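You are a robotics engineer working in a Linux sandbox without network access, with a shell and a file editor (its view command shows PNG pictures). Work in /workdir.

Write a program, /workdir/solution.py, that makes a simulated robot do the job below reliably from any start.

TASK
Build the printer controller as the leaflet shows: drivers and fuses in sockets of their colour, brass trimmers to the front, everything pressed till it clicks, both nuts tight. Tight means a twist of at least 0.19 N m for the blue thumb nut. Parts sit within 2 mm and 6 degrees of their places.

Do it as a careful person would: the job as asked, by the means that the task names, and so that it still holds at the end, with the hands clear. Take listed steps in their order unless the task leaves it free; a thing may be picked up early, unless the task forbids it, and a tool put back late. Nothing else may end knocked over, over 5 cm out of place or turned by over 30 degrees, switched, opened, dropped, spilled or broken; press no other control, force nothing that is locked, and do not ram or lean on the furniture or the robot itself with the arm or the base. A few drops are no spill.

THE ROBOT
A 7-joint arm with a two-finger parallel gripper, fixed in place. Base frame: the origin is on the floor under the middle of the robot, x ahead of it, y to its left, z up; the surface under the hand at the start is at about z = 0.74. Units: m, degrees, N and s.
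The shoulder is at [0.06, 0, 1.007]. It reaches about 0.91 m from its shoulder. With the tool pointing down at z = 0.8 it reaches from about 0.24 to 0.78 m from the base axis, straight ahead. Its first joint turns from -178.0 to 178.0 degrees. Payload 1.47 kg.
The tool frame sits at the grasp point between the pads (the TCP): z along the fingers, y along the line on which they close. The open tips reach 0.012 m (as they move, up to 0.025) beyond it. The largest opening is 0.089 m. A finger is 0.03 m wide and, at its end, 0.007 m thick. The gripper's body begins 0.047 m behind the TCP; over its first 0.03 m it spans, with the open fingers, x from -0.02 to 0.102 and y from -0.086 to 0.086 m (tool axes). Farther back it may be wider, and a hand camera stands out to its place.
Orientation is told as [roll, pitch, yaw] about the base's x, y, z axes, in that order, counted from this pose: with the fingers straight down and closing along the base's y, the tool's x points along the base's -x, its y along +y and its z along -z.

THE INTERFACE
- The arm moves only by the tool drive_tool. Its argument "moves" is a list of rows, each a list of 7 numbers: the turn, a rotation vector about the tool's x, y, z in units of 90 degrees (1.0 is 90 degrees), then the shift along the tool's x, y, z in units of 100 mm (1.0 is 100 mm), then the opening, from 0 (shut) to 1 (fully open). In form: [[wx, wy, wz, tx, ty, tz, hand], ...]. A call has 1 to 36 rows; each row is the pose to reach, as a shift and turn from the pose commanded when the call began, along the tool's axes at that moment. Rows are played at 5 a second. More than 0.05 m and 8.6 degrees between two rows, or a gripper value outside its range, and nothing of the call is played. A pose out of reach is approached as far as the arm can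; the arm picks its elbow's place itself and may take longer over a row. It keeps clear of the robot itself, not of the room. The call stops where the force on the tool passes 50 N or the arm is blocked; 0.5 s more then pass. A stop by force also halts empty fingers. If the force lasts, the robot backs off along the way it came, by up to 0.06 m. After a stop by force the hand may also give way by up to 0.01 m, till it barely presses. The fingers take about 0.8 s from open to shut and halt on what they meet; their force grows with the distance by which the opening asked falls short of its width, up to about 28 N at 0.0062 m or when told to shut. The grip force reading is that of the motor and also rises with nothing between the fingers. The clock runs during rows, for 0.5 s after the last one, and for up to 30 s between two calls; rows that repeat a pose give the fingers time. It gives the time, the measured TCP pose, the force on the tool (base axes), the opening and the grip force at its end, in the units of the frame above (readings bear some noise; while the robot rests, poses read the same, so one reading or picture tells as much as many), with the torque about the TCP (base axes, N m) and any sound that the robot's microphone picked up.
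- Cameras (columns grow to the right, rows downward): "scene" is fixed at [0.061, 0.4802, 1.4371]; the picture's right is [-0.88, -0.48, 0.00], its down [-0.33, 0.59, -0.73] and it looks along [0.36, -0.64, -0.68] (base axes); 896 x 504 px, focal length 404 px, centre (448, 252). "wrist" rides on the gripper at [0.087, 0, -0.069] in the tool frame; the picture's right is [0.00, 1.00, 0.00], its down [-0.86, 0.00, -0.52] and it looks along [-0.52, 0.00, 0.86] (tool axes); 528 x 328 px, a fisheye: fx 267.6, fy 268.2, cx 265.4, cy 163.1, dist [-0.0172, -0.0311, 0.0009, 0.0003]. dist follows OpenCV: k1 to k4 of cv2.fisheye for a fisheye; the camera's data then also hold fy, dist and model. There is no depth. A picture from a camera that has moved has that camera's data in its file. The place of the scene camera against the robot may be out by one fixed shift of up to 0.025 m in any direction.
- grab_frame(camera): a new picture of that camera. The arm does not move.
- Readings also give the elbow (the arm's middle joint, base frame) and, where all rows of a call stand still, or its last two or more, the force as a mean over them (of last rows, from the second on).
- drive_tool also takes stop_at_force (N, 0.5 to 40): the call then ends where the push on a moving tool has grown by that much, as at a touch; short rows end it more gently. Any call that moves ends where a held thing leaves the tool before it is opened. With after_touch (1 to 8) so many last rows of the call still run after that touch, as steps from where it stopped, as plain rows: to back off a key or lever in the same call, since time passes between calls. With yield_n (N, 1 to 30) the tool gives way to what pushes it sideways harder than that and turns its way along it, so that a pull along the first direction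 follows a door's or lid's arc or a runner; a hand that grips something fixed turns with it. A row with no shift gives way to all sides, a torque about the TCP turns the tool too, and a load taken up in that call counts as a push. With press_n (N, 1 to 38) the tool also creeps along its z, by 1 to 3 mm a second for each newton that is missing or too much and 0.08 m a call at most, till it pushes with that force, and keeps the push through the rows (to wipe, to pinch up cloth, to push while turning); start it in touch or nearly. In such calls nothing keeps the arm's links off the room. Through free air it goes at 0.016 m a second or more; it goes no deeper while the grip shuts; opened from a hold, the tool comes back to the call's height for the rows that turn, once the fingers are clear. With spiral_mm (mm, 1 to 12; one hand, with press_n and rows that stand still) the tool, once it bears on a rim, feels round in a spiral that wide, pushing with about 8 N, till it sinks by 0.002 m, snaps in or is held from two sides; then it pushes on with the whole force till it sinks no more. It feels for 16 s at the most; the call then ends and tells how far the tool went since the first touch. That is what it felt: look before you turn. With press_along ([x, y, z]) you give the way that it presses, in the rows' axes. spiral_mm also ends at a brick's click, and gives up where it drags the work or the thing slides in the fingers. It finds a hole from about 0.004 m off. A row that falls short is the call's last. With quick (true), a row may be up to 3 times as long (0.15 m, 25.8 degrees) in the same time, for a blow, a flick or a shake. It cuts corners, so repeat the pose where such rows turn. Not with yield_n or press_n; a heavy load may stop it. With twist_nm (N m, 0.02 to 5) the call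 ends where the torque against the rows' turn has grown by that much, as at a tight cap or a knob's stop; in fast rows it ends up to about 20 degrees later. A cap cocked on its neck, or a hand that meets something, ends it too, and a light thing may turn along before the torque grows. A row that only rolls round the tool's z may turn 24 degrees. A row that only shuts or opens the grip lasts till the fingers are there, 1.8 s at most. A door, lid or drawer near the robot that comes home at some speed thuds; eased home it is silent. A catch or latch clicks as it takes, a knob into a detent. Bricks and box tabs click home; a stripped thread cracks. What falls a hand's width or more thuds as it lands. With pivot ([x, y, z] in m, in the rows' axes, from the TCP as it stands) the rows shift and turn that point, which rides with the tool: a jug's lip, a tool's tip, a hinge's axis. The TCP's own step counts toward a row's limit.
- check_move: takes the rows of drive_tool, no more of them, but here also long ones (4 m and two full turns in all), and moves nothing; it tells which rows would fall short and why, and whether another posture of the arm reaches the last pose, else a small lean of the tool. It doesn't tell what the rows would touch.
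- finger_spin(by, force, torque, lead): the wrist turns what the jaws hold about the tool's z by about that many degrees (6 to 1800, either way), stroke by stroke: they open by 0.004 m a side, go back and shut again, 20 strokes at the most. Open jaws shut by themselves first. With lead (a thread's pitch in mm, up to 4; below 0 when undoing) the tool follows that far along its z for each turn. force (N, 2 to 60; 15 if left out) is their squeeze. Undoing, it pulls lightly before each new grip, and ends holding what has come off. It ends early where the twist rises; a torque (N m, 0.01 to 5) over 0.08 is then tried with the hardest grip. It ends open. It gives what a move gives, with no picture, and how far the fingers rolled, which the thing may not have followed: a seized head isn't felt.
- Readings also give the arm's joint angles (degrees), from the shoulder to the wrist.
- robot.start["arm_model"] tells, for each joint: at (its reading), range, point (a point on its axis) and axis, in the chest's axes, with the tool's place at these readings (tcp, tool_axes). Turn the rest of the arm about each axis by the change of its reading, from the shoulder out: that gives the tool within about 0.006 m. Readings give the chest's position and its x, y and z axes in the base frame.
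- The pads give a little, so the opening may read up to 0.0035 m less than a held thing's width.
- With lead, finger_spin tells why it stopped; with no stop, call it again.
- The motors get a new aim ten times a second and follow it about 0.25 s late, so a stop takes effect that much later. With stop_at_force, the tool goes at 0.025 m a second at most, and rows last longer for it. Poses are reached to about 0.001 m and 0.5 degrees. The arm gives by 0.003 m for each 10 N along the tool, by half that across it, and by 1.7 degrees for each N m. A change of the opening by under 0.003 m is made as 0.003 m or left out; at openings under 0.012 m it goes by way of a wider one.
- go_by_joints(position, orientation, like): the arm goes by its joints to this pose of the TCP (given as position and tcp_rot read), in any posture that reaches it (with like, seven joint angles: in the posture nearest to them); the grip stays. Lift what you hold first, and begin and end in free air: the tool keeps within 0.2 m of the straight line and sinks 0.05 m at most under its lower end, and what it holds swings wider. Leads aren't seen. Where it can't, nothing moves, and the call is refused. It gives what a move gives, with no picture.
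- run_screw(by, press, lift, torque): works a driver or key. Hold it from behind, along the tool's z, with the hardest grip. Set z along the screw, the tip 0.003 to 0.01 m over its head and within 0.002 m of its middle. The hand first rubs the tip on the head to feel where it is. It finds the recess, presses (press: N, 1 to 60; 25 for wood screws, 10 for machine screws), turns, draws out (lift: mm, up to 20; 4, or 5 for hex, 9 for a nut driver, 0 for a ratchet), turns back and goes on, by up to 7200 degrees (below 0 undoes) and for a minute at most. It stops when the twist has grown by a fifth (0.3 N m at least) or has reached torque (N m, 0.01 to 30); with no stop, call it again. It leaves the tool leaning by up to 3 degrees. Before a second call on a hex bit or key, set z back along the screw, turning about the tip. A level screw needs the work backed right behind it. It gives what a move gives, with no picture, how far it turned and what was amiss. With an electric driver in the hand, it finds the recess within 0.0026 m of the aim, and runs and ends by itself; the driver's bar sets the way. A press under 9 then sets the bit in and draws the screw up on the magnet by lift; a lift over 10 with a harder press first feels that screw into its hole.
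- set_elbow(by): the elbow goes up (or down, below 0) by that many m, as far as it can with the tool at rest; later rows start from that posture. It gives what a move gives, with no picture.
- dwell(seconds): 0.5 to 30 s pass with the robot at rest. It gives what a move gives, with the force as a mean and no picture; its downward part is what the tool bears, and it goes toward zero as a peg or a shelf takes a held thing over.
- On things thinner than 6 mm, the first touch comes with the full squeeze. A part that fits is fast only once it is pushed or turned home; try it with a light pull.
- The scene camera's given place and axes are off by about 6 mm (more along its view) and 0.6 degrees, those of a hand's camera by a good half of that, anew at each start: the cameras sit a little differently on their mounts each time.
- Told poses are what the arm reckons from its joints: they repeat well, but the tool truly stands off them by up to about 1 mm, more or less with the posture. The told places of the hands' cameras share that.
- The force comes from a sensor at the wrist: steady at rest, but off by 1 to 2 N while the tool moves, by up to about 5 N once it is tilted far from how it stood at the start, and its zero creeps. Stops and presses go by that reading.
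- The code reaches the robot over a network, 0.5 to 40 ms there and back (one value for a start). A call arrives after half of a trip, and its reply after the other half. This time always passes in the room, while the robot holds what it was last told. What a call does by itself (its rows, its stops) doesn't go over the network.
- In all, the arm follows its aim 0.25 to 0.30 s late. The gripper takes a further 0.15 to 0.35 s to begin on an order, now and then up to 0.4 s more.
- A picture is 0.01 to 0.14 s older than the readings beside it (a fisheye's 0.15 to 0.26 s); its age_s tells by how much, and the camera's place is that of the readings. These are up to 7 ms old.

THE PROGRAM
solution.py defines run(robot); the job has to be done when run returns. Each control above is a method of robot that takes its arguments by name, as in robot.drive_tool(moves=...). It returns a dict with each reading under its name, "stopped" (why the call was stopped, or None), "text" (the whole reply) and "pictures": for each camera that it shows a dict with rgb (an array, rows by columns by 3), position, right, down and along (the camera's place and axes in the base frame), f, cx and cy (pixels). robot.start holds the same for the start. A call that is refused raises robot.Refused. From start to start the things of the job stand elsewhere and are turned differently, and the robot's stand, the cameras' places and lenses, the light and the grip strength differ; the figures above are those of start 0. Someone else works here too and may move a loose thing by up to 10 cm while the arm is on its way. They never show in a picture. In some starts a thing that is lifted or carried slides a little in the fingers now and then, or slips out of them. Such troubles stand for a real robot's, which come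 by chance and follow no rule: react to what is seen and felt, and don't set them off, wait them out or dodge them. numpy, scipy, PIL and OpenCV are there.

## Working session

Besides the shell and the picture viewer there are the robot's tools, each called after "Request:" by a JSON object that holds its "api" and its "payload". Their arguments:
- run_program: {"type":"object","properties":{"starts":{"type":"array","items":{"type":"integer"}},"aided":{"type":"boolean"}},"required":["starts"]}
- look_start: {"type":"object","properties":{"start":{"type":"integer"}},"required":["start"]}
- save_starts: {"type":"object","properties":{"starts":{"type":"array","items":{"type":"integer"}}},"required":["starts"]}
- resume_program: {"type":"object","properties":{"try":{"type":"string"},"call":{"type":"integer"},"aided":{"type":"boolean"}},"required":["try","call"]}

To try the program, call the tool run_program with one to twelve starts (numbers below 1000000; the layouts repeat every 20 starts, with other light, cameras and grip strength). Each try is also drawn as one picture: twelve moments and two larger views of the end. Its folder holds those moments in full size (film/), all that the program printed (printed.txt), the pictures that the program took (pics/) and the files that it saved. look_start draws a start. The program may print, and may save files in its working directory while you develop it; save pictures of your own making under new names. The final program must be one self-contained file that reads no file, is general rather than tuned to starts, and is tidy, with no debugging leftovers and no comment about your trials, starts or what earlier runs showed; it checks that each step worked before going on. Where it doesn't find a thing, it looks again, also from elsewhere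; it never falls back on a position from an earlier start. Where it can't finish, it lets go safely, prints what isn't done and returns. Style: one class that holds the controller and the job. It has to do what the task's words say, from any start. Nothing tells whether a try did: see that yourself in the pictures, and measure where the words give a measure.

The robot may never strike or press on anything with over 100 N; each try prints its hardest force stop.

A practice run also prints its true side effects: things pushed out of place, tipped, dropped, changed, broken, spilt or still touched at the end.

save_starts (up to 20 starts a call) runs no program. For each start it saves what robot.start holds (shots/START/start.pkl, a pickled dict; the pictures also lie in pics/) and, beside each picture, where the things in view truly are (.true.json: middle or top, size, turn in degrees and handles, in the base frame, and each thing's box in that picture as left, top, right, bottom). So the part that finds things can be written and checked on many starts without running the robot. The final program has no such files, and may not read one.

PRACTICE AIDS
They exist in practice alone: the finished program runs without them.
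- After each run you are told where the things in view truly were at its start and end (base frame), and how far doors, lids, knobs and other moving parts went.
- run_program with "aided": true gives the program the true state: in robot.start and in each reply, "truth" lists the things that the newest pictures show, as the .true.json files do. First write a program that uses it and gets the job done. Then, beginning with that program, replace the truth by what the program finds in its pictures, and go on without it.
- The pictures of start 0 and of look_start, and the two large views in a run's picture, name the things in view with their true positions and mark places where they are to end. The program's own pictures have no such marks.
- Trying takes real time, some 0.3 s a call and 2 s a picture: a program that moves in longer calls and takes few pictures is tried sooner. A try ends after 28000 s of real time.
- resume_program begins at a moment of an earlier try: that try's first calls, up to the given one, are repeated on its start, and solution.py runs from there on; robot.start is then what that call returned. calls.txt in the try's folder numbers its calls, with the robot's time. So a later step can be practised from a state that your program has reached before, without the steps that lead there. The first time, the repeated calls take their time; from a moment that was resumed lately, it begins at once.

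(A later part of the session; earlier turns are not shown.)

View /workdir/v/a.png

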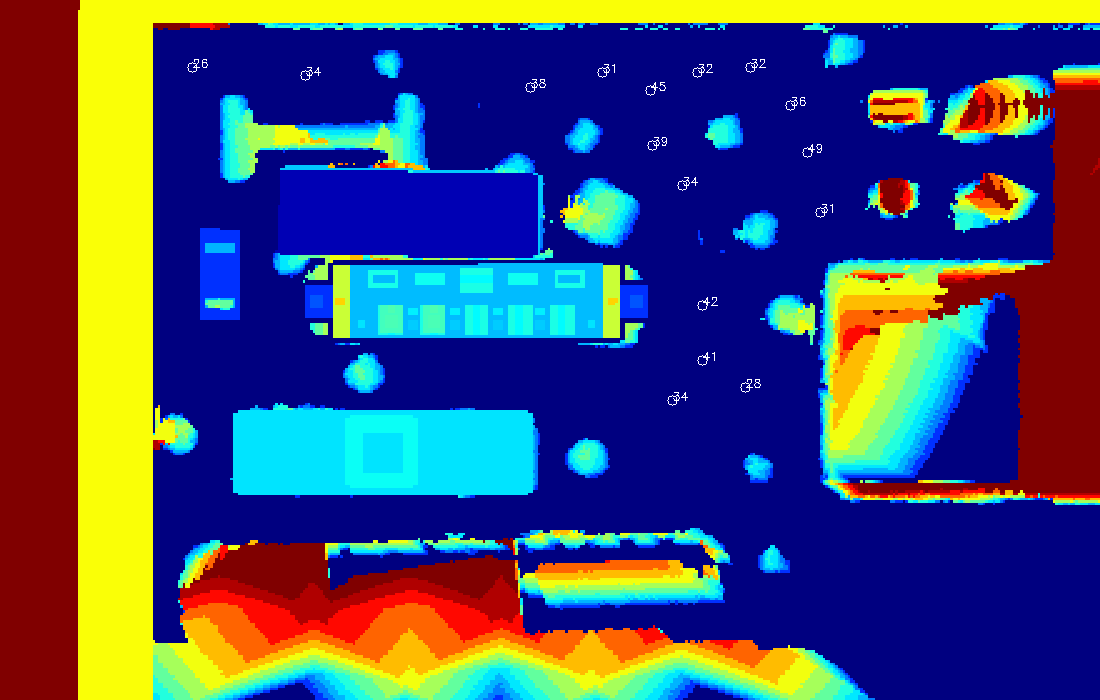

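```bash
cd /workdir && ls && wc -l src/*.py
```

```text
__pycache__
base.py
cal3.pkl
dev.py
dev0.py
dims.py
e1.py
ed.py
lg
mk.sh
nt
old
pics
runs
shots
solution.py
src
src_bak1
start0
stats.py
t.py
t2.py
v
vw.py
x1.py
x2.py
x3.py
   124 src/a_geom.py
   249 src/b_fit.py
   166 src/c_parts.py
   240 src/d_arm.py
   300 src/e_find.py
   796 src/f_class.py
   132 src/z_dev.py
  2007 total
```

```bash
cd /workdir && cat src/f_class.py | sed -n 1,420p
```

```text
class ControllerBuilder:
    """The arm's controller and the job."""

    def __init__(self, robot):
        self.robot, self.clicked, self.lost = robot, False, False
        self.note(robot.start)
        self.aim, self.opening = self.tool, 1.0
        picture = robot.start["pictures"]["wrist"]
        axes = Rotation.from_matrix(np.c_[picture["right"], picture["down"], picture["along"]])
        self.mount = self.told_mount = inv(self.tool) @ pose(picture["position"], axes.as_matrix())
        self.table = 0.74
        self.base = self.bench = self.loose = self.usual = self.untouched = self.held = self.doubted = None
        self.fixed, self.holder = np.zeros((2, *BENCH_CELLS[::-1]), np.float32)
        self.views, self.portraits, self.spots, self.fitted = [], [], [], []
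        self.bad_guesses, self.bad_grips, self.places = [], [], []

    # ------------------------------------------------------------ moving

    def note(self, reply):
        axes = Rotation.from_euler("xyz", reply["tcp_rot"], degrees=True).as_matrix() @ np.diag([-1, 1, -1])
        self.tool, self.gap = pose(reply["position"], axes), reply["finger_gap"]
        self.joints, self.elbow = reply["joint angles"], np.array(reply["elbow"])
        self.clicked |= any(sound in reply["text"] for sound in ("snap", "click"))
        return reply

    def rows(self, poses):
        rows, last = [], np.zeros(3)
        for T in poses:
            step = inv(self.aim) @ T
            short = Rotation.from_matrix(step[:3, :3]).as_rotvec(degrees=True)
            last = min(short, short - 360 * unit(short + 1e-9), key=lambda way: np.linalg.norm(way - last))
            rows.append([*map(float, last / 90), *map(float, step[:3, 3] * 10), self.opening])
        return rows

    def play(self, poses, **options):
        """One call along the poses; tells whether it ran to its end."""
        reply = self.note(self.robot.drive_tool(moves=self.rows(poses), **options))
        distance, angle = apart(self.tool, poses[-1])
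        on_aim = not reply["stopped"] and "press_n" not in options and distance < 3 * MM and angle < 2
        self.aim = poses[-1] if on_aim else self.tool
        if self.held and (self.gap < self.held.width / 2 or "left the tool" in reply["text"]):
            self.lost, self.held = True, None
            raise Trouble("it slipped out of the fingers")
        return not reply["stopped"] and distance < 15 * MM and angle < 4

    def rest(self):
        self.note(self.robot.dwell(seconds=0.8))
        self.aim = self.tool

    def follow(self, goals, step=0.045):
        """Goes by way of some poses; tells whether it got there."""
        poses = subdivide([self.aim, *goals], step, 7.5)
        return all(self.play(poses[first:first + 22]) for first in range(0, len(poses), 22))

    def move(self, goal, step=0.01):
        if not self.follow([goal], step):
            raise Trouble("the arm stopped short")

    def settle(self, goal):
        """Goes to a pose nearby as exactly as the arm can."""
        for _ in range(2):
            distance, angle = apart(self.tool, goal)
            if distance < 0.5 * MM and angle < 0.5:
                break
            self.move(goal)
            self.rest()

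    def creep(self, goal, force, step):
        """Goes toward a pose till something is touched; tells how much higher the tool stays."""
        poses = subdivide([self.aim, goal], step, 2)
        all(self.play(poses[first:first + 36], stop_at_force=force) for first in range(0, len(poses), 36))
        return self.tool[2, 3] - goal[2, 3]

    def feel(self, goal):
        """Goes down to where a touch is due, at a pose or just under it."""
        if self.creep(shift(0, 0, -5 * MM) @ goal, 4, 1 * MM) < 1 * MM:
            raise Trouble("nothing was felt at its place")

    def press(self, force, **options):
        """Pushes straight down."""
        self.play([self.aim] * 6, press_n=force, press_along=[*map(float, -self.aim[2, :3])], **options)

    def lift(self, by, step=0.01):
        self.move(shift(0, 0, by) @ self.aim, step)

    def set_gap(self, gap):
        self.opening = opening_for(gap)
        self.play([self.aim] * 3)

    def obstacles(self):
        return np.maximum.reduce([self.loose, self.fixed, self.holder])

    def overlap(self, tool, gap, heights):
        """How much of the hand (cubic mm) would be inside things."""
        points, volumes = hand_points(round(gap, 3))
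        points = apply(tool, points)
        return volumes[points[:, 2] - self.table < heights[cells_of(points, self.base)]].sum()

    def safe_heights(self, stances):
        """For each stance of a way, the least height of the TCP at which hand and load pass well over everything."""
        if self.loose is None:
            return self.table + TRAVEL
        points = hand_points(round(max(self.gap, self.opening * FULL_GAP), 2))[0][::3]
        if self.held:
            points = np.r_[points, apply(self.held.pose, self.held.part.model.points)]
        heights, needed = np.maximum(widened(self.obstacles(), 22 * MM), 18 * MM), []
        for T in map(from_stance, stances):
            there = apply(T, points)
            needed.append(np.max(heights[cells_of(there, self.base)] - there[:, 2] + T[2, 3]))
        return self.table + np.minimum(maximum_filter1d(needed, 5) + 15 * MM, TRAVEL + 0.04)

    def route(self, goal):
        """A way to a pose that the arm can follow: up, round the robot, and down. None if there is none."""
        start = to_stance(self.aim, -self.joints[6])
        ends = [to_stance(goal)]
        if abs(ends[0][3]) > 150:
            ends.append(to_stance(goal, -ends[0][3]))
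        via = way_round(self.aim[:3, 3], goal[:3, 3], self.base) if self.held and not self.held.part.large else []
        for end in ends:
            stances = blend_stances(start, end, via)
            stances[:, 2] = np.maximum(stances[:, 2], self.safe_heights(stances))
            for stance in [*stances] * 2:
                stance[1] -= overstretch(from_stance(stance))
            poses = [*map(from_stance, stances), goal]
            if "every row is in reach" in self.robot.check_move(moves=self.rows(poses))["text"]:
                return poses
        return None

    def mend_posture(self, always=False):
        """Elbow and wrist wander off as the hand moves about; this brings them back over the line from shoulder to hand."""
        if not always and abs(self.joints[2]) < 65 and abs(self.joints[4]) < 90:
            return
        angle, _, _, roll, *lean = to_stance(self.aim)
        clear = self.table + 0.22
        self.follow(self.route(from_stance((angle, 0.42, clear, roll, *lean))) or [self.aim])
        for most in (120, 90, 60, 30, 0):
            for _ in range(4):
                if self.tool[2, 3] < clear - 0.04:
                    self.follow([shift(0.04 * Z) @ self.aim])
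            roll = np.clip(roll, -most, most)
            goal = from_stance((angle, 0.42, clear, roll, 0, 0))
            log('mend', np.round(self.joints))
            with contextlib.suppress(self.robot.Refused):
                self.note(self.robot.go_by_joints(position=goal[:3, 3].tolist(), like=[angle, -15, 0, 130, 0, 60, -roll],
                                                  orientation=[0, 0, wrap(angle + roll + 180)]))
                return self.rest()
        raise Trouble("the arm is stuck at a joint's stop")

    def travel(self, goal):
        for _ in range(2):
            poses = self.route(goal)
            if poses and self.follow(poses):
                return
            log('travel failed', poses is None)
            self.mend_posture(always=True)
        raise Trouble("a pose is out of reach")

    def best_in_reach(self, options):
        """The cheapest of some options whose tool pose, and the one that is to follow it, the arm can get to."""
        options = [option for option in options if roll_of(option.tool) < 165 and not overstretch(option.tool)]
        for option in sorted(options, key=lambda option: option.cost + 20 * max(roll_of(option.tool) - 135, 0))[:60]:
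            if all(self.route(T) for T in (option.tool, *getattr(option, "then", ()))):
                return option
        raise Trouble("no pose for it is in reach")

    # ------------------------------------------------------------ looking

    def look(self):
        self.rest()
        picture = self.robot.grab_frame(camera="wrist")["pictures"]["wrist"]
        view = Record(tool=self.tool, gap=self.gap, camera=self.tool @ self.mount, softness=0.85,
                      rgb=picture["rgb"].astype(np.float32) / 255, size=picture["rgb"].shape[1::-1],
                      focal=np.array([picture["f"], picture["fy"]]), centre=np.array([picture["cx"], picture["cy"]]),
                      lens=np.r_[picture["dist"][::-1], 1])
        view.hidden = hidden_by_hand(view, 9 if self.mount is self.told_mount else 2)
        return view

    def unblocked(self, view, top):
        """The view without the pixels in which the assembly hides whatever is lower than top."""
        pixels, hidden = pixel_grid(view.size), view.hidden.copy()
        for z in np.arange(top - self.table, 58 * MM, 6 * MM):
            hidden |= self.fixed[cells_of(on_level(view, pixels, self.table + z), self.base)] > z
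        return Record(**{**vars(view), "hidden": hidden})

    def sight_pose(self, point, distance, side, tilt):
        """The pose from which the camera sees a point a little above the picture's middle, clear of the fingers."""
        T = hand_pose((0, 0, 0), side, tilt)
        return shift(point - apply(T @ self.mount, unit(np.array([0, -0.1, 1])) * distance)) @ T

    def go_see(self, point, distance, sides, tilts):
        """Looks at a point from the first of these stances that is in reach, else from farther out."""
        outward = unit((point - SHOULDER) * (1, 1, 0))
        stances = itertools.product((0, 0.05, -0.05, 0.1), sides, tilts)
        self.opening = 1.0
        self.mend_posture()
        self.travel(self.best_in_reach(Record(tool=self.sight_pose(point + away * outward, distance, side, tilt),
                                              cost=1000 * rank) for rank, (away, side, tilt) in enumerate(stances)).tool)
        return self.look()

    def close_views(self, point, distance, count=2):
        """Looks at a point from different sides, with the hand and the line of sight clear of things."""
        heights, views = widened(self.obstacles(), 8 * MM) + 10 * MM, []
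        self.opening = 1.0
        for _ in range(count):
            self.mend_posture()
            options = []
            for side, tilt, farther in itertools.product(range(0, 360, 30), (0, 20, -15, 40), (0, 0.04, 0.09)):
                T = self.sight_pose(point, distance + farther, side, tilt)
                sight = np.linspace(point, (T @ self.mount)[:3, 3], 20)[2:]
                cost = 300 * np.sum(self.fixed[cells_of(sight, self.base)] > sight[:, 2] - self.table)
                cost += self.overlap(T, FULL_GAP, heights) + 6000 * farther + 5 * abs(tilt) + apart(T, self.tool)[1]
                cost += sum(9000 * max(unit(sight[-1] - point) @ unit(view.camera[:3, 3] - point) - 0.7, 0) for view in views)
                options.append(Record(tool=T, cost=cost))
            self.travel(self.best_in_reach(options).tool)
            views.append(self.look())
        return views

    # ------------------------------------------------------------ getting to know the bench

    def find_base(self):
        """The white cover stands out from afar; the dull base is then looked for in front of it."""
        for angle in bearing(self.tool[:3, 3]) + np.array([0, 45, -45, 90, -90, 22, -22]):
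            if abs(angle) > 135:
                continue
            point = SHOULDER + apply(turn(Z, angle), (0.5, 0, self.table))
            view = self.go_see(point, 0.45, [angle], [25, 10])
            likeness, T = find_large(view, COVER.model, shift(point) @ turn(Z, angle - 90), 0.45, 90)
            for ahead in (0.13, 0.22, 0) if likeness > 0.55 else ():
                guess = level(T @ shift(0, -ahead, 0), self.table)
                view = self.go_see(guess[:3, 3], 0.3, [bearing(guess[:3, 3])], [10, 25])
                likeness, base = find_large(view, BASE, guess, 0.3, 30)
                result = fit([view], BASE, base, (10, 10, 5, 0.1, 0.1, 5), (3, 2, 1))
                if result and likeness > 0.45 and result.score > 0.35:
                    return level(result.pose, self.table)
        raise Trouble("the base was not found")

    def calibrate(self, model, T):
        """Looks at a fixed thing from all round: tells its pose, and sets how the camera really sits on the hand."""
        stances = ((-135, 0, 0.23), (-90, 25, 0.2), (-45, 0, 0.23), (0, 10, 0.21), (45, 0, 0.23), (90, 25, 0.2),
                   (135, 0, 0.23))
        views = [self.go_see(T[:3, 3], distance, [bearing(T[:3, 3]) + roll], [tilt]) for roll, tilt, distance in stances]
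        self.mount, T = solve_mount(views, model, T, self.mount, self.told_mount)
        return T

    def survey(self):
        """Looks over the whole bench, and notes where things stand and how high."""
        back = heading(self.base[:3, 1])
        points = [(0.02 + x * s, y, 0) for y, s in ((0.14, 1), (0, -1), (-0.15, 1)) for x in (-0.3, -0.15, 0, 0.15, 0.3)]
        self.views = [self.go_see(point, 0.25, [back, back + 80, back - 80], [25, 12])
                      for point in apply(self.base, points)]
        self.usual = table_tone(self.views, self.base)
        for view in self.views:
            view.bare, view.pale = bare_table(view, self.usual), colourless(view, self.usual)
        self.chart()
        if (T := find_holder(self.views, self.spots)) is not None:
            for view in self.views:
                view.bare |= grow(draw(view, HOLDER.model, T) > 0, 3) & ~view.pale.hidden
            self.chart()
            self.holder = solid_heights(HOLDER.model, T, self.base)
            self.spots += [spot_at(apply(T, (0, s * SLOT_Y * MM, 0)), area=0) for s in SIDES]
        if self.untouched is None:
            self.untouched = self.loose > 0

    def portray(self):
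        """Keeps pictures of the assembly from all round, against which a part dropped on it will show."""
        point, back = apply(self.base, 0.02 * Z), heading(self.base[:3, 1])
        self.portraits = [self.go_see(point, 0.2, [back + roll], [tilt, 10])
                          for roll, tilt in ((-125, -5), (-45, -5), (0, 25), (45, -5), (125, -5))]

    def chart(self):
        """Draws the map of loose things from the survey's pictures, and lists the spots where small parts may be."""
        self.loose, bench = height_map(self.views, self.base)
        self.loose[widened(self.fixed, 4 * MM) > 0] = 0
        free = self.loose > 0
        for part in (BOARD, COVER):
            T = None if part in self.fitted else next(self.large_sightings(part), None)
            if T is not None:
                free &= ~self.flatten(part, T, 0)
                self.loose = np.maximum(self.loose, widened(solid_heights(part.model, T, self.base), 4 * MM))
        self.spots = spots_on(free, self.base)
        self.loose[~bench] = 50 * MM
        self.loose[~grow(bench, 30)] = 130 * MM
        self.bench = bench

    def flatten(self, part, T, height):
        """Lowers the map where a part is known to be, or to have been; tells those cells."""
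        cells = widened(solid_heights(part.model, T, self.base), 4 * MM) > 0
        self.loose[cells] = np.minimum(self.loose[cells], height)
        return cells

    def large_sightings(self, part):
        usual = apply(self.base, (0, 0.13 if part is COVER else -0.14, 0.25))
        for view in sorted(self.views, key=lambda view: np.linalg.norm(view.camera[:3, 3] - usual)):
            below = shift(*view.camera[:2, 3], self.table + STAND) @ pose(rot=self.base[:3, :3])
            likeness, T = find_large(view, part.model, below, 0.26, part.period // 2)
            if likeness > 0.5:
                yield T

    def is_new(self, point):
        """Whether what lies at a point has come there, or has been touched, since the first survey."""
        return not self.untouched[cells_of(point, self.base)]

    def disturb(self, part, point):
        self.untouched &= np.linalg.norm((bench_points(self.base, 0) - point)[..., :2], axis=2) > part.radius + 6 * MM

    def on_assembly(self, point):
        return self.fixed[cells_of(point, self.base)] > 6 * MM

    def rests_at(self, part, point):
        return part.rests + part.falls if part in FUSES or self.is_new(point) else part.rests

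    def promise(self, part, spot):
        """How like the part a spot of the survey looked, and where; each vain visit counts against it."""
        if part not in spot.matches:
            matches = []
            for view in views_of(self.views, spot.at)[:2]:
                score, T = find_small(view, part, self.rests_at(part, spot.at), spot.at, spot.search, 30)[0]
                matches.append((score - 0.2 * (score > 0.4 and not has_its_colour([view], part, T, self.usual)), T))
            matches = matches or [(0, shift(spot.at))]
            alone = spot.area < (3.4 * part.radius) ** 2 and self.loose[cells_of(spot.at, self.base)] < 50 * MM
            spot.matches[part] = np.mean([score for score, _ in matches]) + 0.15 * alone, matches[0][1]
        score, T = spot.matches[part]
        visits = sum(tried is part and apart(T, S)[0] < 15 * MM for tried, S in self.bad_guesses)
        return score - 0.2 * visits + 0.15 * self.is_new(apply(T, part.middle)), T

    def guesses(self, part, count, least):
        if part.large:
            yield from itertools.islice(self.large_sightings(part), count // 2)
            return
        for _ in range(count):
            score, T = max((self.promise(part, spot) for spot in self.spots), key=lambda match: match[0],
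                           default=(0, None))
            log('ranked', part.name, round(float(score), 2), T is not None and show(T)[:2])
            if score > least:
                yield T

    def inspect(self, part, T):
        """The exact pose of a part that should be near T, or None."""
        middle = apply(T, part.middle)
        if part.large:
            views = self.close_views(middle, 0.2, 2 + self.lost)
            result = (recognise_fallen if self.lost else recognise_large)(views, part, T)
            log('inspect', part.name, result and (show(result.pose), round(result.score, 2)))
            found = result and result.score > (0.53 if self.lost else 0.4)
        else:
            views = self.close_views(middle, 0.16, 4 if self.is_new(middle) and (self.lost or part is SINK) else 2)
            views = [self.unblocked(view, self.table + 2 * part.radius) for view in views]
            result = recognise(views, part, self.rests_at(part, middle), np.r_[middle[:2], self.table], 18 * MM)
            log('inspect', part.name, result and (show(result.pose), round(result.score, 2), round(result.likeness, 2), bool(has_its_colour(views, part, result.pose, self.usual))))
            found = (result and result.score + result.likeness > 1.1 and not self.on_assembly(apply(result.pose, part.middle))
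                     and has_its_colour(views, part, result.pose, self.usual))
        if not found:
            return None
        if part.large and self.lost:
            return result.pose
        raised = part.large or part in FUSES and self.holder[cells_of(middle, self.base)] > 0
        supports = [0, part.stand if upright(result.pose) else HOLDER_PLATE][:1 + raised]
        T = laid_flat(part, result.pose, np.add(supports, self.table))
        return result.pose if T is None else fit(views, part.model, T, (2, 2, 0.05, 0.05, 0.05, 2)).pose

    def find_stray(self, part):
        """The pose of a lost part on the assembly or beside it, found by what has changed there; or None."""
        views, changes, self.opening = [], [], 1.0
        for earlier in self.portraits:
            self.mend_posture()
            self.travel(earlier.tool)
            views.append(view := self.look())
            changes.append(Record(**{**vars(view), "hidden": view.hidden | earlier.hidden}))
            changes[-1].changed = changed(view, earlier, self.table + 18 * MM) & ~bare_table(view, self.usual)
        point, share = stray_point(changes, self.base, part.radius)
        point[2] = max(point[2], self.table + 7 * MM)
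        log('stray', part.name, apply(inv(self.base), point) / MM, round(share, 2))
        if share < 0.15:
            return None
        if not self.on_assembly(point):
            self.disturb(part, point)
            if (T := self.inspect(part, shift(point - part.middle))) is not None:
                return T
        result = tumbled_pose(views, [cut_out(view, self.usual) for view in changes], part, point)
        log('tumbled', result and (show(inv(self.base) @ result.pose), round(result.score, 2), round(result.likeness, 2), bool(has_its_colour(views, part, result.pose, self.usual))))
        if result and (result.score + result.likeness > 0.8 or share > 0.55 and self.on_assembly(point)):
            self.doubted = result.pose
            return result.pose
        return None

    def locate(self, part):
        """Inspects the likeliest places. If the part is at none of them, or has been lost, surveys the bench anew,
        and in the end searches those pictures all over. None if it is not found."""
        if self.lost and self.portraits and not part.large and (T := self.find_stray(part)) is not None:
            return T
        for stage, (count, least) in enumerate(((3 * (not self.lost), 0.68), (4, 0.6), (8, 0.45))):
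            if stage == 1:
                self.survey()
            if stage == 2:
                points = bench_points(self.base, 0)[::15, ::15][self.bench[::15, ::15]]
                self.spots += [spot_at(point, search=20 * MM) for point in points if not self.on_assembly(point)]
            for guess in self.guesses(part, count, least):
                if (T := self.inspect(part, guess)) is not None:
                    self.lost &= part.large
                    return T
                self.bad_guesses.append((part, guess))
        self.lost = True
        return None

    # ------------------------------------------------------------ taking and putting down

    def seat_for(self, part, seat, hold):
        """Of the seat's poses that look the same, the one that suits the hand with this hold best; or None."""
        seats = [seat @ turn(Z, yaw) for yaw in range(0, 360, part.period)]
        if hold[2, 2] > -0.7:
            return None
        if abs(hold[2, 2]) < 0.93:
            return min(seats, key=lambda S: (S @ inv(hold))[:3, 0] @ self.base[:3, 1])
        best = min(seats, key=lambda S: roll_of(S @ inv(hold)))
        return best if roll_of(best @ inv(hold)) < 140 else None

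    def floor(self, points):
        """The height of the table, or of the fixed things on it, under points."""
```

```bash
cd /workdir && cat src/f_class.py | sed -n 420,800p
```

```text
        """The height of the table, or of the fixed things on it, under points."""
        return self.table + np.maximum(self.fixed, self.holder)[cells_of(points, self.base)]

    def others(self, part, T):
        """The map of everything but a part."""
        own = widened(solid_heights(part.model, T, self.base), 4 * MM) > 0
        return np.maximum.reduce([self.loose * ~own, self.fixed, self.holder])

    def choose_grip(self, part, T, seat, detour=0, any_way=False):
        """The grip that keeps clearest of other things. One that cannot fit the part at once costs the detour."""
        known, heights, grips = np.maximum(self.fixed, self.holder), self.others(part, T), []
        flat = np.abs(T[2, :3]).max() > 0.995 and footing(part, T)[0][2, 3] < self.table + 2 * MM
        ready = seat is not None and (part.large or not self.on_assembly(apply(T, part.middle)))
        for grip in [*top_grips(part, T, self.floor, any_way), *(slanted_grips(part, T) if flat else ())]:
            across = abs(grip.tool[:3, 1] @ T[:3, 0]) > 0.7
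            direct = part in FUSES and across if grip.slanted else grip.plain and upright(T)
            grip.seat = self.seat_for(part, seat, inv(grip.tool) @ T) if direct and ready else None
            grip.cost += self.overlap(grip.tool, grip.gap, heights) * (5 if grip.slanted else 1)
            grip.cost += 10 * self.overlap(grip.tool, grip.gap + 4 * MM, known)
            grip.cost += sum(2000 for bad in self.bad_grips if same_grip(bad, grip))
            grip.risk = grip.cost
            if grip.seat is None and not grip.slanted:
                grip.cost += 3e4 if part in FUSES and upright(T) else detour
            if part in FUSES and across == upright(T):
                grip.cost += 700
            grips.append(grip)
        grip = self.best_in_reach(grips)
        if grip.risk > 1500 and not any_way and not part.large:
            return min(grip, self.choose_grip(part, T, seat, detour, True), key=lambda grip: grip.cost)
        log('grip', part.name, show(inv(T) @ grip.tool), 'cost', round(grip.cost), round(grip.risk), 'w', round(grip.width / MM, 1), 'gap', round(grip.gap / MM, 1), 'share', round(getattr(grip, 'share', 0), 2), 'skew', getattr(grip, 'skew', 0), round(getattr(grip, 'stagger', 0) / MM), 'slanted' * grip.slanted, 'direct' * (grip.seat is not None))
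        return grip

    def shove(self, part, T):
        """Pushes a part that lies too cramped to be gripped toward free room, if there is a way."""
        heights, middle, options = self.others(part, T), apply(T, part.middle), list(shoves(part, T, self.floor))
        room = cv2.distanceTransform(np.uint8(heights == 0), cv2.DIST_L2, 5) * CELL
        for option in options:
            option.cost += sum(self.overlap(shift(share * option.by) @ option.tool, 0, heights) for share in (0, 0.5, 1))
            option.cost += 4e4 * max(0.025 - room[cells_of(middle + 0.9 * option.by, self.base)], 0)
            option.cost += sum(1500 for place in self.places if np.linalg.norm(place - option.tool[:3, 3]) < 8 * MM)
        options = [option for option in options if option.cost < 6000]
        log('shoves', len(options))
        if not options:
            return
        shove, self.opening = self.best_in_reach(options), 0
        log('shove', show(inv(self.base) @ shove.tool), self.base[:3, :3].T @ shove.by / MM, round(shove.cost))
        above = shift(0, 0, 2 * part.radius + 5 * MM) @ shove.tool
        self.places.append(shove.tool[:3, 3])
        self.mend_posture()
        self.travel(above)
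        self.rest()
        self.settle(above)
        self.lost, self.bad_grips = True, []
        if self.creep(shove.tool, 4, 2 * MM) < 2 * MM:
            self.creep(shift(shove.by) @ shove.tool, 6, 3 * MM)
            log('shoved', self.base[:3, :3].T @ (self.tool[:3, 3] - shove.tool[:3, 3]) / MM)
            self.move(shift(-3 * MM * unit(shove.by)) @ self.aim)
            self.disturb(part, middle + shove.by)
        raise Trouble("it had to be pushed into the open")

    def look_again(self, part, T):
        """The part's pose as seen from just above it. What two inspections agree on stands if this look fails."""
        view, toward = self.unblocked(self.look(), T[2, 3] + 2 * part.radius), unit(self.tool[:3, 0] * (1, 1, 0))
        results = [fit([view], part.model, shift(toward * step * MM) @ T, (2, 2, 0.05, 0.05, 0.05, 4)) for step in (0, -1.5, 1.5)]
        result = max(filter(None, results), key=lambda result: result.gain, default=None)
        log('hover', result and (show(result.pose), round(result.score, 2), 'off', twist_between(T, result.pose)[:2] / MM))
        if result and result.score > 0.35 and apart(result.pose, T)[0] < 4 * MM:
            return result.pose
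        doubted, self.doubted = self.doubted, T
        if doubted is None or apart(doubted, T)[0] > 2.5 * MM:
            raise Trouble("it is no longer where it was")
        return T

    def take(self, part, T, grip):
        """Looks once more from just above the part, then grips it."""
        above = shift(0, 0, part.size[2] + 12 * MM)
        self.mend_posture()
        self.opening = opening_for(grip.gap)
        self.travel(above @ grip.tool)
        seen = self.look_again(part, T)
        tool, T, middle = seen @ inv(T) @ grip.tool, seen, apply(seen, part.middle)
        self.settle(above @ tool)
        self.bad_grips.append(grip)
        if not part.large:
            self.disturb(part, middle)
        if grip.slanted:
            self.creep(shift(0, 0, 3 * MM) @ tool, 5, 2.5 * MM)
            short = self.creep(shift(0, 0, -2.5 * MM) @ tool, 3, 0.6 * MM)
            log('slant touch', short / MM - 2.5)
            self.rest()
            self.settle(shift(0, 0, 0.5 * MM) @ pose(np.r_[tool[:2, 3], self.tool[2, 3]], tool[:3, :3]))
            short = self.tool[2, 3] - tool[2, 3]
        else:
            short = self.creep(tool, 5, 2 * MM)
        log('short', round(short / MM, 1))
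        if short > (2.5 * MM if upright(T) else 1.8 * MM):
            raise Trouble("a finger met something")
        self.rest()
        self.set_gap(0)
        least = grip.width - 3 * MM if grip.slanted or grip.square and upright(T) else 3 * MM
        if not least < self.gap < grip.width + 3 * MM:
            raise Trouble("the grip missed it")
        hold = inv(tool) @ T
        hold = pose(hold[:3, 3] + (inv(self.tool) @ tool)[:3, 3] * (1, 0, 1), hold[:3, :3])
        if grip.slanted:
            hold = shift(apply(inv(pose(rot=tool[:3, :3])), -0.6 * MM * Z)) @ hold
        self.held = Record(part=part, pose=hold, rest=T, width=self.gap)
        raised = shift(0, 0, 12 * MM) @ self.aim
        if all(self.creep(raised, 6, 3 * MM) < -4 * MM for _ in range(2)):
            self.held = None
            raise Trouble("it is caught")
        self.spots = [spot for spot in self.spots if np.linalg.norm((spot.at - middle)[:2]) > min(0.7 * part.radius, 0.02)]
        self.flatten(part, T, max(footing(part, T)[0][2, 3] - self.table, 0) * 1.2)
        self.bad_grips = []

    def release(self, play=9 * MM):
        gap, self.held = self.held.width + play, None
        self.set_gap(gap)
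        self.lift(30 * MM)

    def free_spots(self):
        """The roomiest places on the bench within easy reach."""
        points = bench_points(self.base, 0)
        room = cv2.distanceTransform(np.uint8(self.obstacles() == 0), cv2.DIST_L2, 5) * CELL
        reach = np.linalg.norm((points - SHOULDER)[..., :2], axis=2)
        merit = np.minimum(room, 0.055) - 0.3 * np.maximum(np.abs(reach - 0.42) - 0.1, 0)
        merit -= 0.02 * np.linalg.norm(points - self.base[:3, 3], axis=2)
        for place in self.places:
            merit -= 0.03 * (np.linalg.norm(points - place, axis=2) < 0.03)
        for _ in range(16):
            cell = np.unravel_index(merit.argmax(), merit.shape)
            yield points[cell], merit[cell]
            merit[np.linalg.norm(points - points[cell], axis=2) < 0.04] = -1

    def choose_place(self, rest):
        """A free place for the held part, lying as in the pose rest, with room for the grip that is to follow."""
        part, heights, options = self.held.part, widened(self.obstacles(), 8 * MM), []
        lying = inv(footing(part, rest)[0]) @ rest
        for (point, merit), yaw in itertools.product(self.free_spots(), range(0, 360, 15)):
            T = shift(point) @ turn(Z, yaw) @ lying
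            tool = T @ inv(self.held.pose)
            cost = self.overlap(tool, self.held.width + 9 * MM, heights) + roll_of(tool) - 2e4 * merit
            then = list(slanted_grips(part, T))[:1]
            for grip in then:
                cost += 3 * self.overlap(grip.tool, grip.gap, heights) + 4 * abs(roll_of(grip.tool) - 80)
            options.append(Record(tool=shift(0, 0, 10 * MM) @ tool, cost=cost, pose=T, then=[grip.tool for grip in then]))
        return self.best_in_reach(options)

    def put_down(self, rest):
        """Sets the held part on a free place, a large one back where it was; tells its pose there."""
        part = self.held.part
        for last in (False, False, True):
            back = Record(pose=rest, tool=shift(0, 0, 10 * MM) @ rest @ inv(self.held.pose))
            place = back if part.large else self.choose_place(rest)
            self.travel(place.tool)
            short = self.creep(shift(0, 0, -14 * MM) @ place.tool, 3, 1 * MM)
            log('put down', show(place.pose), 'cost', round(getattr(place, 'cost', 0)), 'touch', round(short / MM - 4, 1))
            self.rest()
            self.places.append(place.pose[:3, 3])
            self.loose = np.maximum(self.loose, solid_heights(part.model, place.pose, self.base))
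            if short < 9 * MM or last or part.large:
                break
            self.lift(15 * MM)
        self.release()
        self.lost &= part.large
        self.spots.append(spot_at(apply(place.pose, part.middle)))
        self.spots[-1].matches[part] = 1.2, place.pose
        return place.pose

    def fetch(self, part, T, seat):
        """Gets the part into the hand in a way that suits its seat, moving or turning it over first if need be."""
        for detour in (300, 3000, *[3e4] * 6):
            grip = self.choose_grip(part, T, seat, detour)
            in_holder = upright(T) and self.holder[cells_of(T[:3, 3], self.base)] > 0
            if not part.large and not in_holder and (len(self.bad_grips) > 1 or grip.risk > 4000):
                self.shove(part, T)
            if grip.risk > 1e5:
                raise Trouble("there is no room to grip it")
            self.take(part, T, grip)
            if grip.seat is not None:
                return grip.seat
            rest = self.held.rest
            T = self.inspect(part, self.put_down(turn(grip.tool[:3, 1], -90) @ rest if grip.slanted else rest))
            if T is None:
                raise Trouble("it did not stay where it was put")
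        raise Trouble("no grip on it suits its seat")

    def clear_base(self):
        """Sets aside the small parts that lie where the board is to go."""
        seat = widened(solid_heights(BOARD.model, self.base, self.base), 2 * MM)
        for spot in [spot for spot in self.spots if widened(seat, 16 * MM)[cells_of(spot.at, self.base)]] * 2:
            part = max(SMALL_PARTS, key=lambda part: self.promise(part, spot)[0])
            score, T = self.promise(part, spot)
            log('by the base', part.name, round(score, 2), show(inv(self.base) @ T))
            waiting = any(spot is other for other in self.spots)
            if score > 0.6 and waiting and seat[cells_of(apply(T, part.model.points), self.base)].any():
                try:
                    if (T := self.inspect(part, T)) is not None:
                        self.take(part, T, self.choose_grip(part, T, None))
                        self.put_down(self.held.rest)
                except (Trouble, self.robot.Refused) as trouble:
                    self.recover(part, trouble)

    # ------------------------------------------------------------ fitting

    def check_hold(self):
        """Looks how the part sits in the fingers: it may have slid down in them."""
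        held, view = self.held, self.look()
        T, axes = self.tool @ held.pose, turn(Z, heading(self.tool[:3, 1]) - 90)[:3, :3]
        firm = fit([view], held.part.model, T, (1.5, 0.7, 0.4, 0.3, 3, 0.5), axes=axes)
        slid = [fit([view], held.part.model, shift(0, 0, -depth * MM) @ T, (0.4, 0.7, 2, 0.3, 3, 0.5), axes=axes)
                for depth in (3, 6, 9)]
        slid = max(filter(None, slid), key=lambda result: result.gain, default=None)
        for result in filter(None, (firm, slid)):
            tw = twist_between(T, result.pose)
            log('in hand', round(result.score, 2), round(result.gain, 2), axes.T @ tw[:3] / MM, np.degrees(axes.T @ tw[3:]), 'gap', round((self.gap - held.width) / MM, 1))
        if slid and slid.score > 0.45 and T[2, 3] - slid.pose[2, 3] > 2.5 * MM and (not firm or slid.gain > firm.gain):
            held.pose = inv(self.tool) @ slid.pose
        elif abs(self.gap - held.width) > 2 * MM:
            raise Trouble("it has turned in the fingers")

    def offer(self, seat):
        """Brings the held part over its seat, a small one from the nearer side and low, and lowers it till it
        touches; tells the tool's pose for the seat."""
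        part = self.held.part
        above = shift(0, 0, part.entry + 12 * MM)
        row, here = (apply(inv(self.base), T[:3, 3])[1] for T in (seat, self.tool))
        aside = shift(self.base[:3, 1] * (np.copysign(0.06, row if abs(row) > MM else here) - row) * (not part.large))
        self.travel(aside @ above @ seat @ inv(self.held.pose))
        self.check_hold()
        goal = seat @ inv(self.held.pose)
        self.move(above @ goal, 0.015)
        self.rest()
        self.settle(above @ goal)
        self.feel(goal)
        return goal

    def peck(self, goal):
        """Tries for a fuse's slot by straight pushes round its seat: rubbed along, it would turn in the fingers."""
        for offset in ((0, -1), (0, 1), (-1, 0), (1, 0), (-1, -1), (1, 1), (1, -1), (-1, 1), (0, -2), (0, 2), (0, 0)):
            rim = self.tool[2, 3]
            self.press(13)
            log('pecked', self.base[:3, :3].T @ (self.tool[:3, 3] - goal[:3, 3]) / MM, round((rim - self.tool[2, 3]) / MM, 1))
            if self.clicked or self.tool[2, 3] < rim - 1.5 * MM:
                return
            beside = shift(self.base[:3, :2] @ offset * 1.4 * MM) @ goal
            above = shift(0, 0, rim + 4 * MM - goal[2, 3]) @ beside
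            self.press(2)
            self.move(above, 3 * MM)
            self.rest()
            self.settle(above)
            self.feel(beside)
            self.press(7)

    def insert(self, seat):
        """Puts the held part in its place and presses it till it clicks. The cover has no catch."""
        part, self.clicked = self.held.part, False
        goal = self.offer(seat)
        touch = self.tool[2, 3]
        log('touched', seat[:3, :3].T @ (self.tool[:3, 3] - goal[:3, 3]) / MM, 'seat yaw in tool', round(heading(self.held.pose[:3, 0])))

        def stands_out(by):
            return not self.clicked and self.tool[2, 3] > goal[2, 3] + by * MM

        self.press(7)
        log('offered', seat[:3, :3].T @ (self.tool[:3, 3] - goal[:3, 3]) / MM)
        if stands_out(3) and part in FUSES:
            self.peck(goal)
        elif stands_out(3) and part is not SINK:
            self.press(13)
            log('pushed13', seat[:3, :3].T @ (self.tool[:3, 3] - goal[:3, 3]) / MM)
            if stands_out(3.3):
                self.press(10, spiral_mm=3)
                log('spiralled', seat[:3, :3].T @ (self.tool[:3, 3] - goal[:3, 3]) / MM)
        for force in (16, 26):
            if stands_out(-1.5) and part is not COVER:
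                self.press(force)
            if stands_out(3.3) and self.tool[2, 3] > touch - 3 * MM or part is COVER and stands_out(3.3):
                raise Trouble("it did not go into its place")
        log('pressed', seat[:3, :3].T @ (self.tool[:3, 3] - goal[:3, 3]) / MM, self.clicked)
        self.press(3)
        self.lost = True
        self.release()
        if not self.clicked and part is not COVER:
            self.push_home(part, seat)

    def push_home(self, part, seat):
        """Presses on a part that sits in its place with the shut fingertips."""
        top = apply(seat, (0, (10 if part is BOARD else 2 * (part in DRIVERS)) * MM, part.size[2]))
        goal = min((hand_pose(top + tip_reach(0) * Z, heading(self.base[:3, 0]) + side) for side in (0, 180)), key=roll_of)
        self.opening = 0
        self.mend_posture()
        self.travel(shift(0, 0, 15 * MM) @ goal)
        self.rest()
        self.settle(shift(0, 0, 10 * MM) @ goal)
        self.feel(goal)
        log('tips touch', (self.tool[:3, 3] - goal[:3, 3]) / MM)
        if self.tool[2, 3] > goal[2, 3] + 4.5 * MM:
            raise Trouble("it stands too high to be pushed home")
        for force in (10, 20, 32):
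            if not self.clicked:
                self.press(force)
        log('pushed', (self.tool[:3, 3] - goal[:3, 3]) / MM, self.clicked)
        self.press(3)
        self.lift(30 * MM)
        if not self.clicked:
            raise Trouble("it did not click")

    def screw_on(self, seat):
        """Sets the held nut on its stud and turns it down till the twist tells that it is tight."""
        goal = self.offer(seat)
        self.press(4)
        log('nut offered', (self.tool[:3, 3] - goal[:3, 3]) / MM)
        self.held, self.lost, rolled, tight = None, True, 0, False
        while rolled < 4000 and not tight:
            reply = self.note(self.robot.finger_spin(by=1080, force=15, torque=NUT_TWIST, lead=NUT_PITCH))
            rolled, tight = rolled + max(reply["fingers rolled"], 100), "rose to the torque" in reply["text"]
            log('spun', (self.tool[:3, 3] - goal[:3, 3]) / MM, rolled, reply['stopped'])
        self.aim, self.opening = self.tool, opening_for(self.gap)
        self.lift(30 * MM)
        if not tight or rolled < 1500:
            raise Trouble("it did not come tight on the cover")

    def recover(self, part, trouble):
        """Frees the hand, setting down whatever it still holds loose."""
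        print(f"{part.name}: {trouble}")
        log('TROUBLE', part.name, trouble)
        self.rest()
        for _ in range(2):
            with contextlib.suppress(Trouble, self.robot.Refused):
                if self.held and not self.clicked:
                    self.lift(30 * MM)
                    self.put_down(self.held.rest)
                    return
        with contextlib.suppress(Trouble, self.robot.Refused):
            if self.held:
                self.creep(shift(0, 0, -0.25 * (not self.clicked)) @ self.aim, 3, 4 * MM)
                self.held, self.lost = None, True
            self.set_gap(self.gap + 6 * MM * (self.gap > MM))
            self.lift(30 * MM)

    def fit_part(self, part, seat):
        """Finds a part and fits it, anew after each mishap; tells whether it is in."""
        self.bad_grips, self.places, searches = [], [], 0
        for attempt in range(12):
            self.clicked = False
            try:
                T = self.locate(part)
                if T is None:
                    searches += 1
                    raise Trouble("it was not found")
                if part is not NUT and sits_in(part, T, seat) and attempt % 2:
                    if part is not COVER:
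                        self.push_home(part, seat)
                else:
                    (self.screw_on if part is NUT else self.insert)(self.fetch(part, T, seat))
                return True
            except (Trouble, self.robot.Refused) as trouble:
                self.recover(part, trouble)
            if self.clicked or searches > 2:
                break
        return self.clicked

    def note_fitted(self, part, seat):
        self.fitted.append(part)
        self.lost = False
        self.fixed = np.maximum(self.fixed, solid_heights(part.model, seat, self.base))
        for view in self.portraits:
            view.hidden |= grow(draw(view, part.model, seat) > 0, 3)
        if part.large or len(self.fitted) in (6, 11):
            self.portray()

    def prepare(self):
        self.base = self.calibrate(BASE, self.find_base())
        self.fixed = solid_heights(BASE, self.base, self.base)
        self.survey()
        self.clear_base()
```

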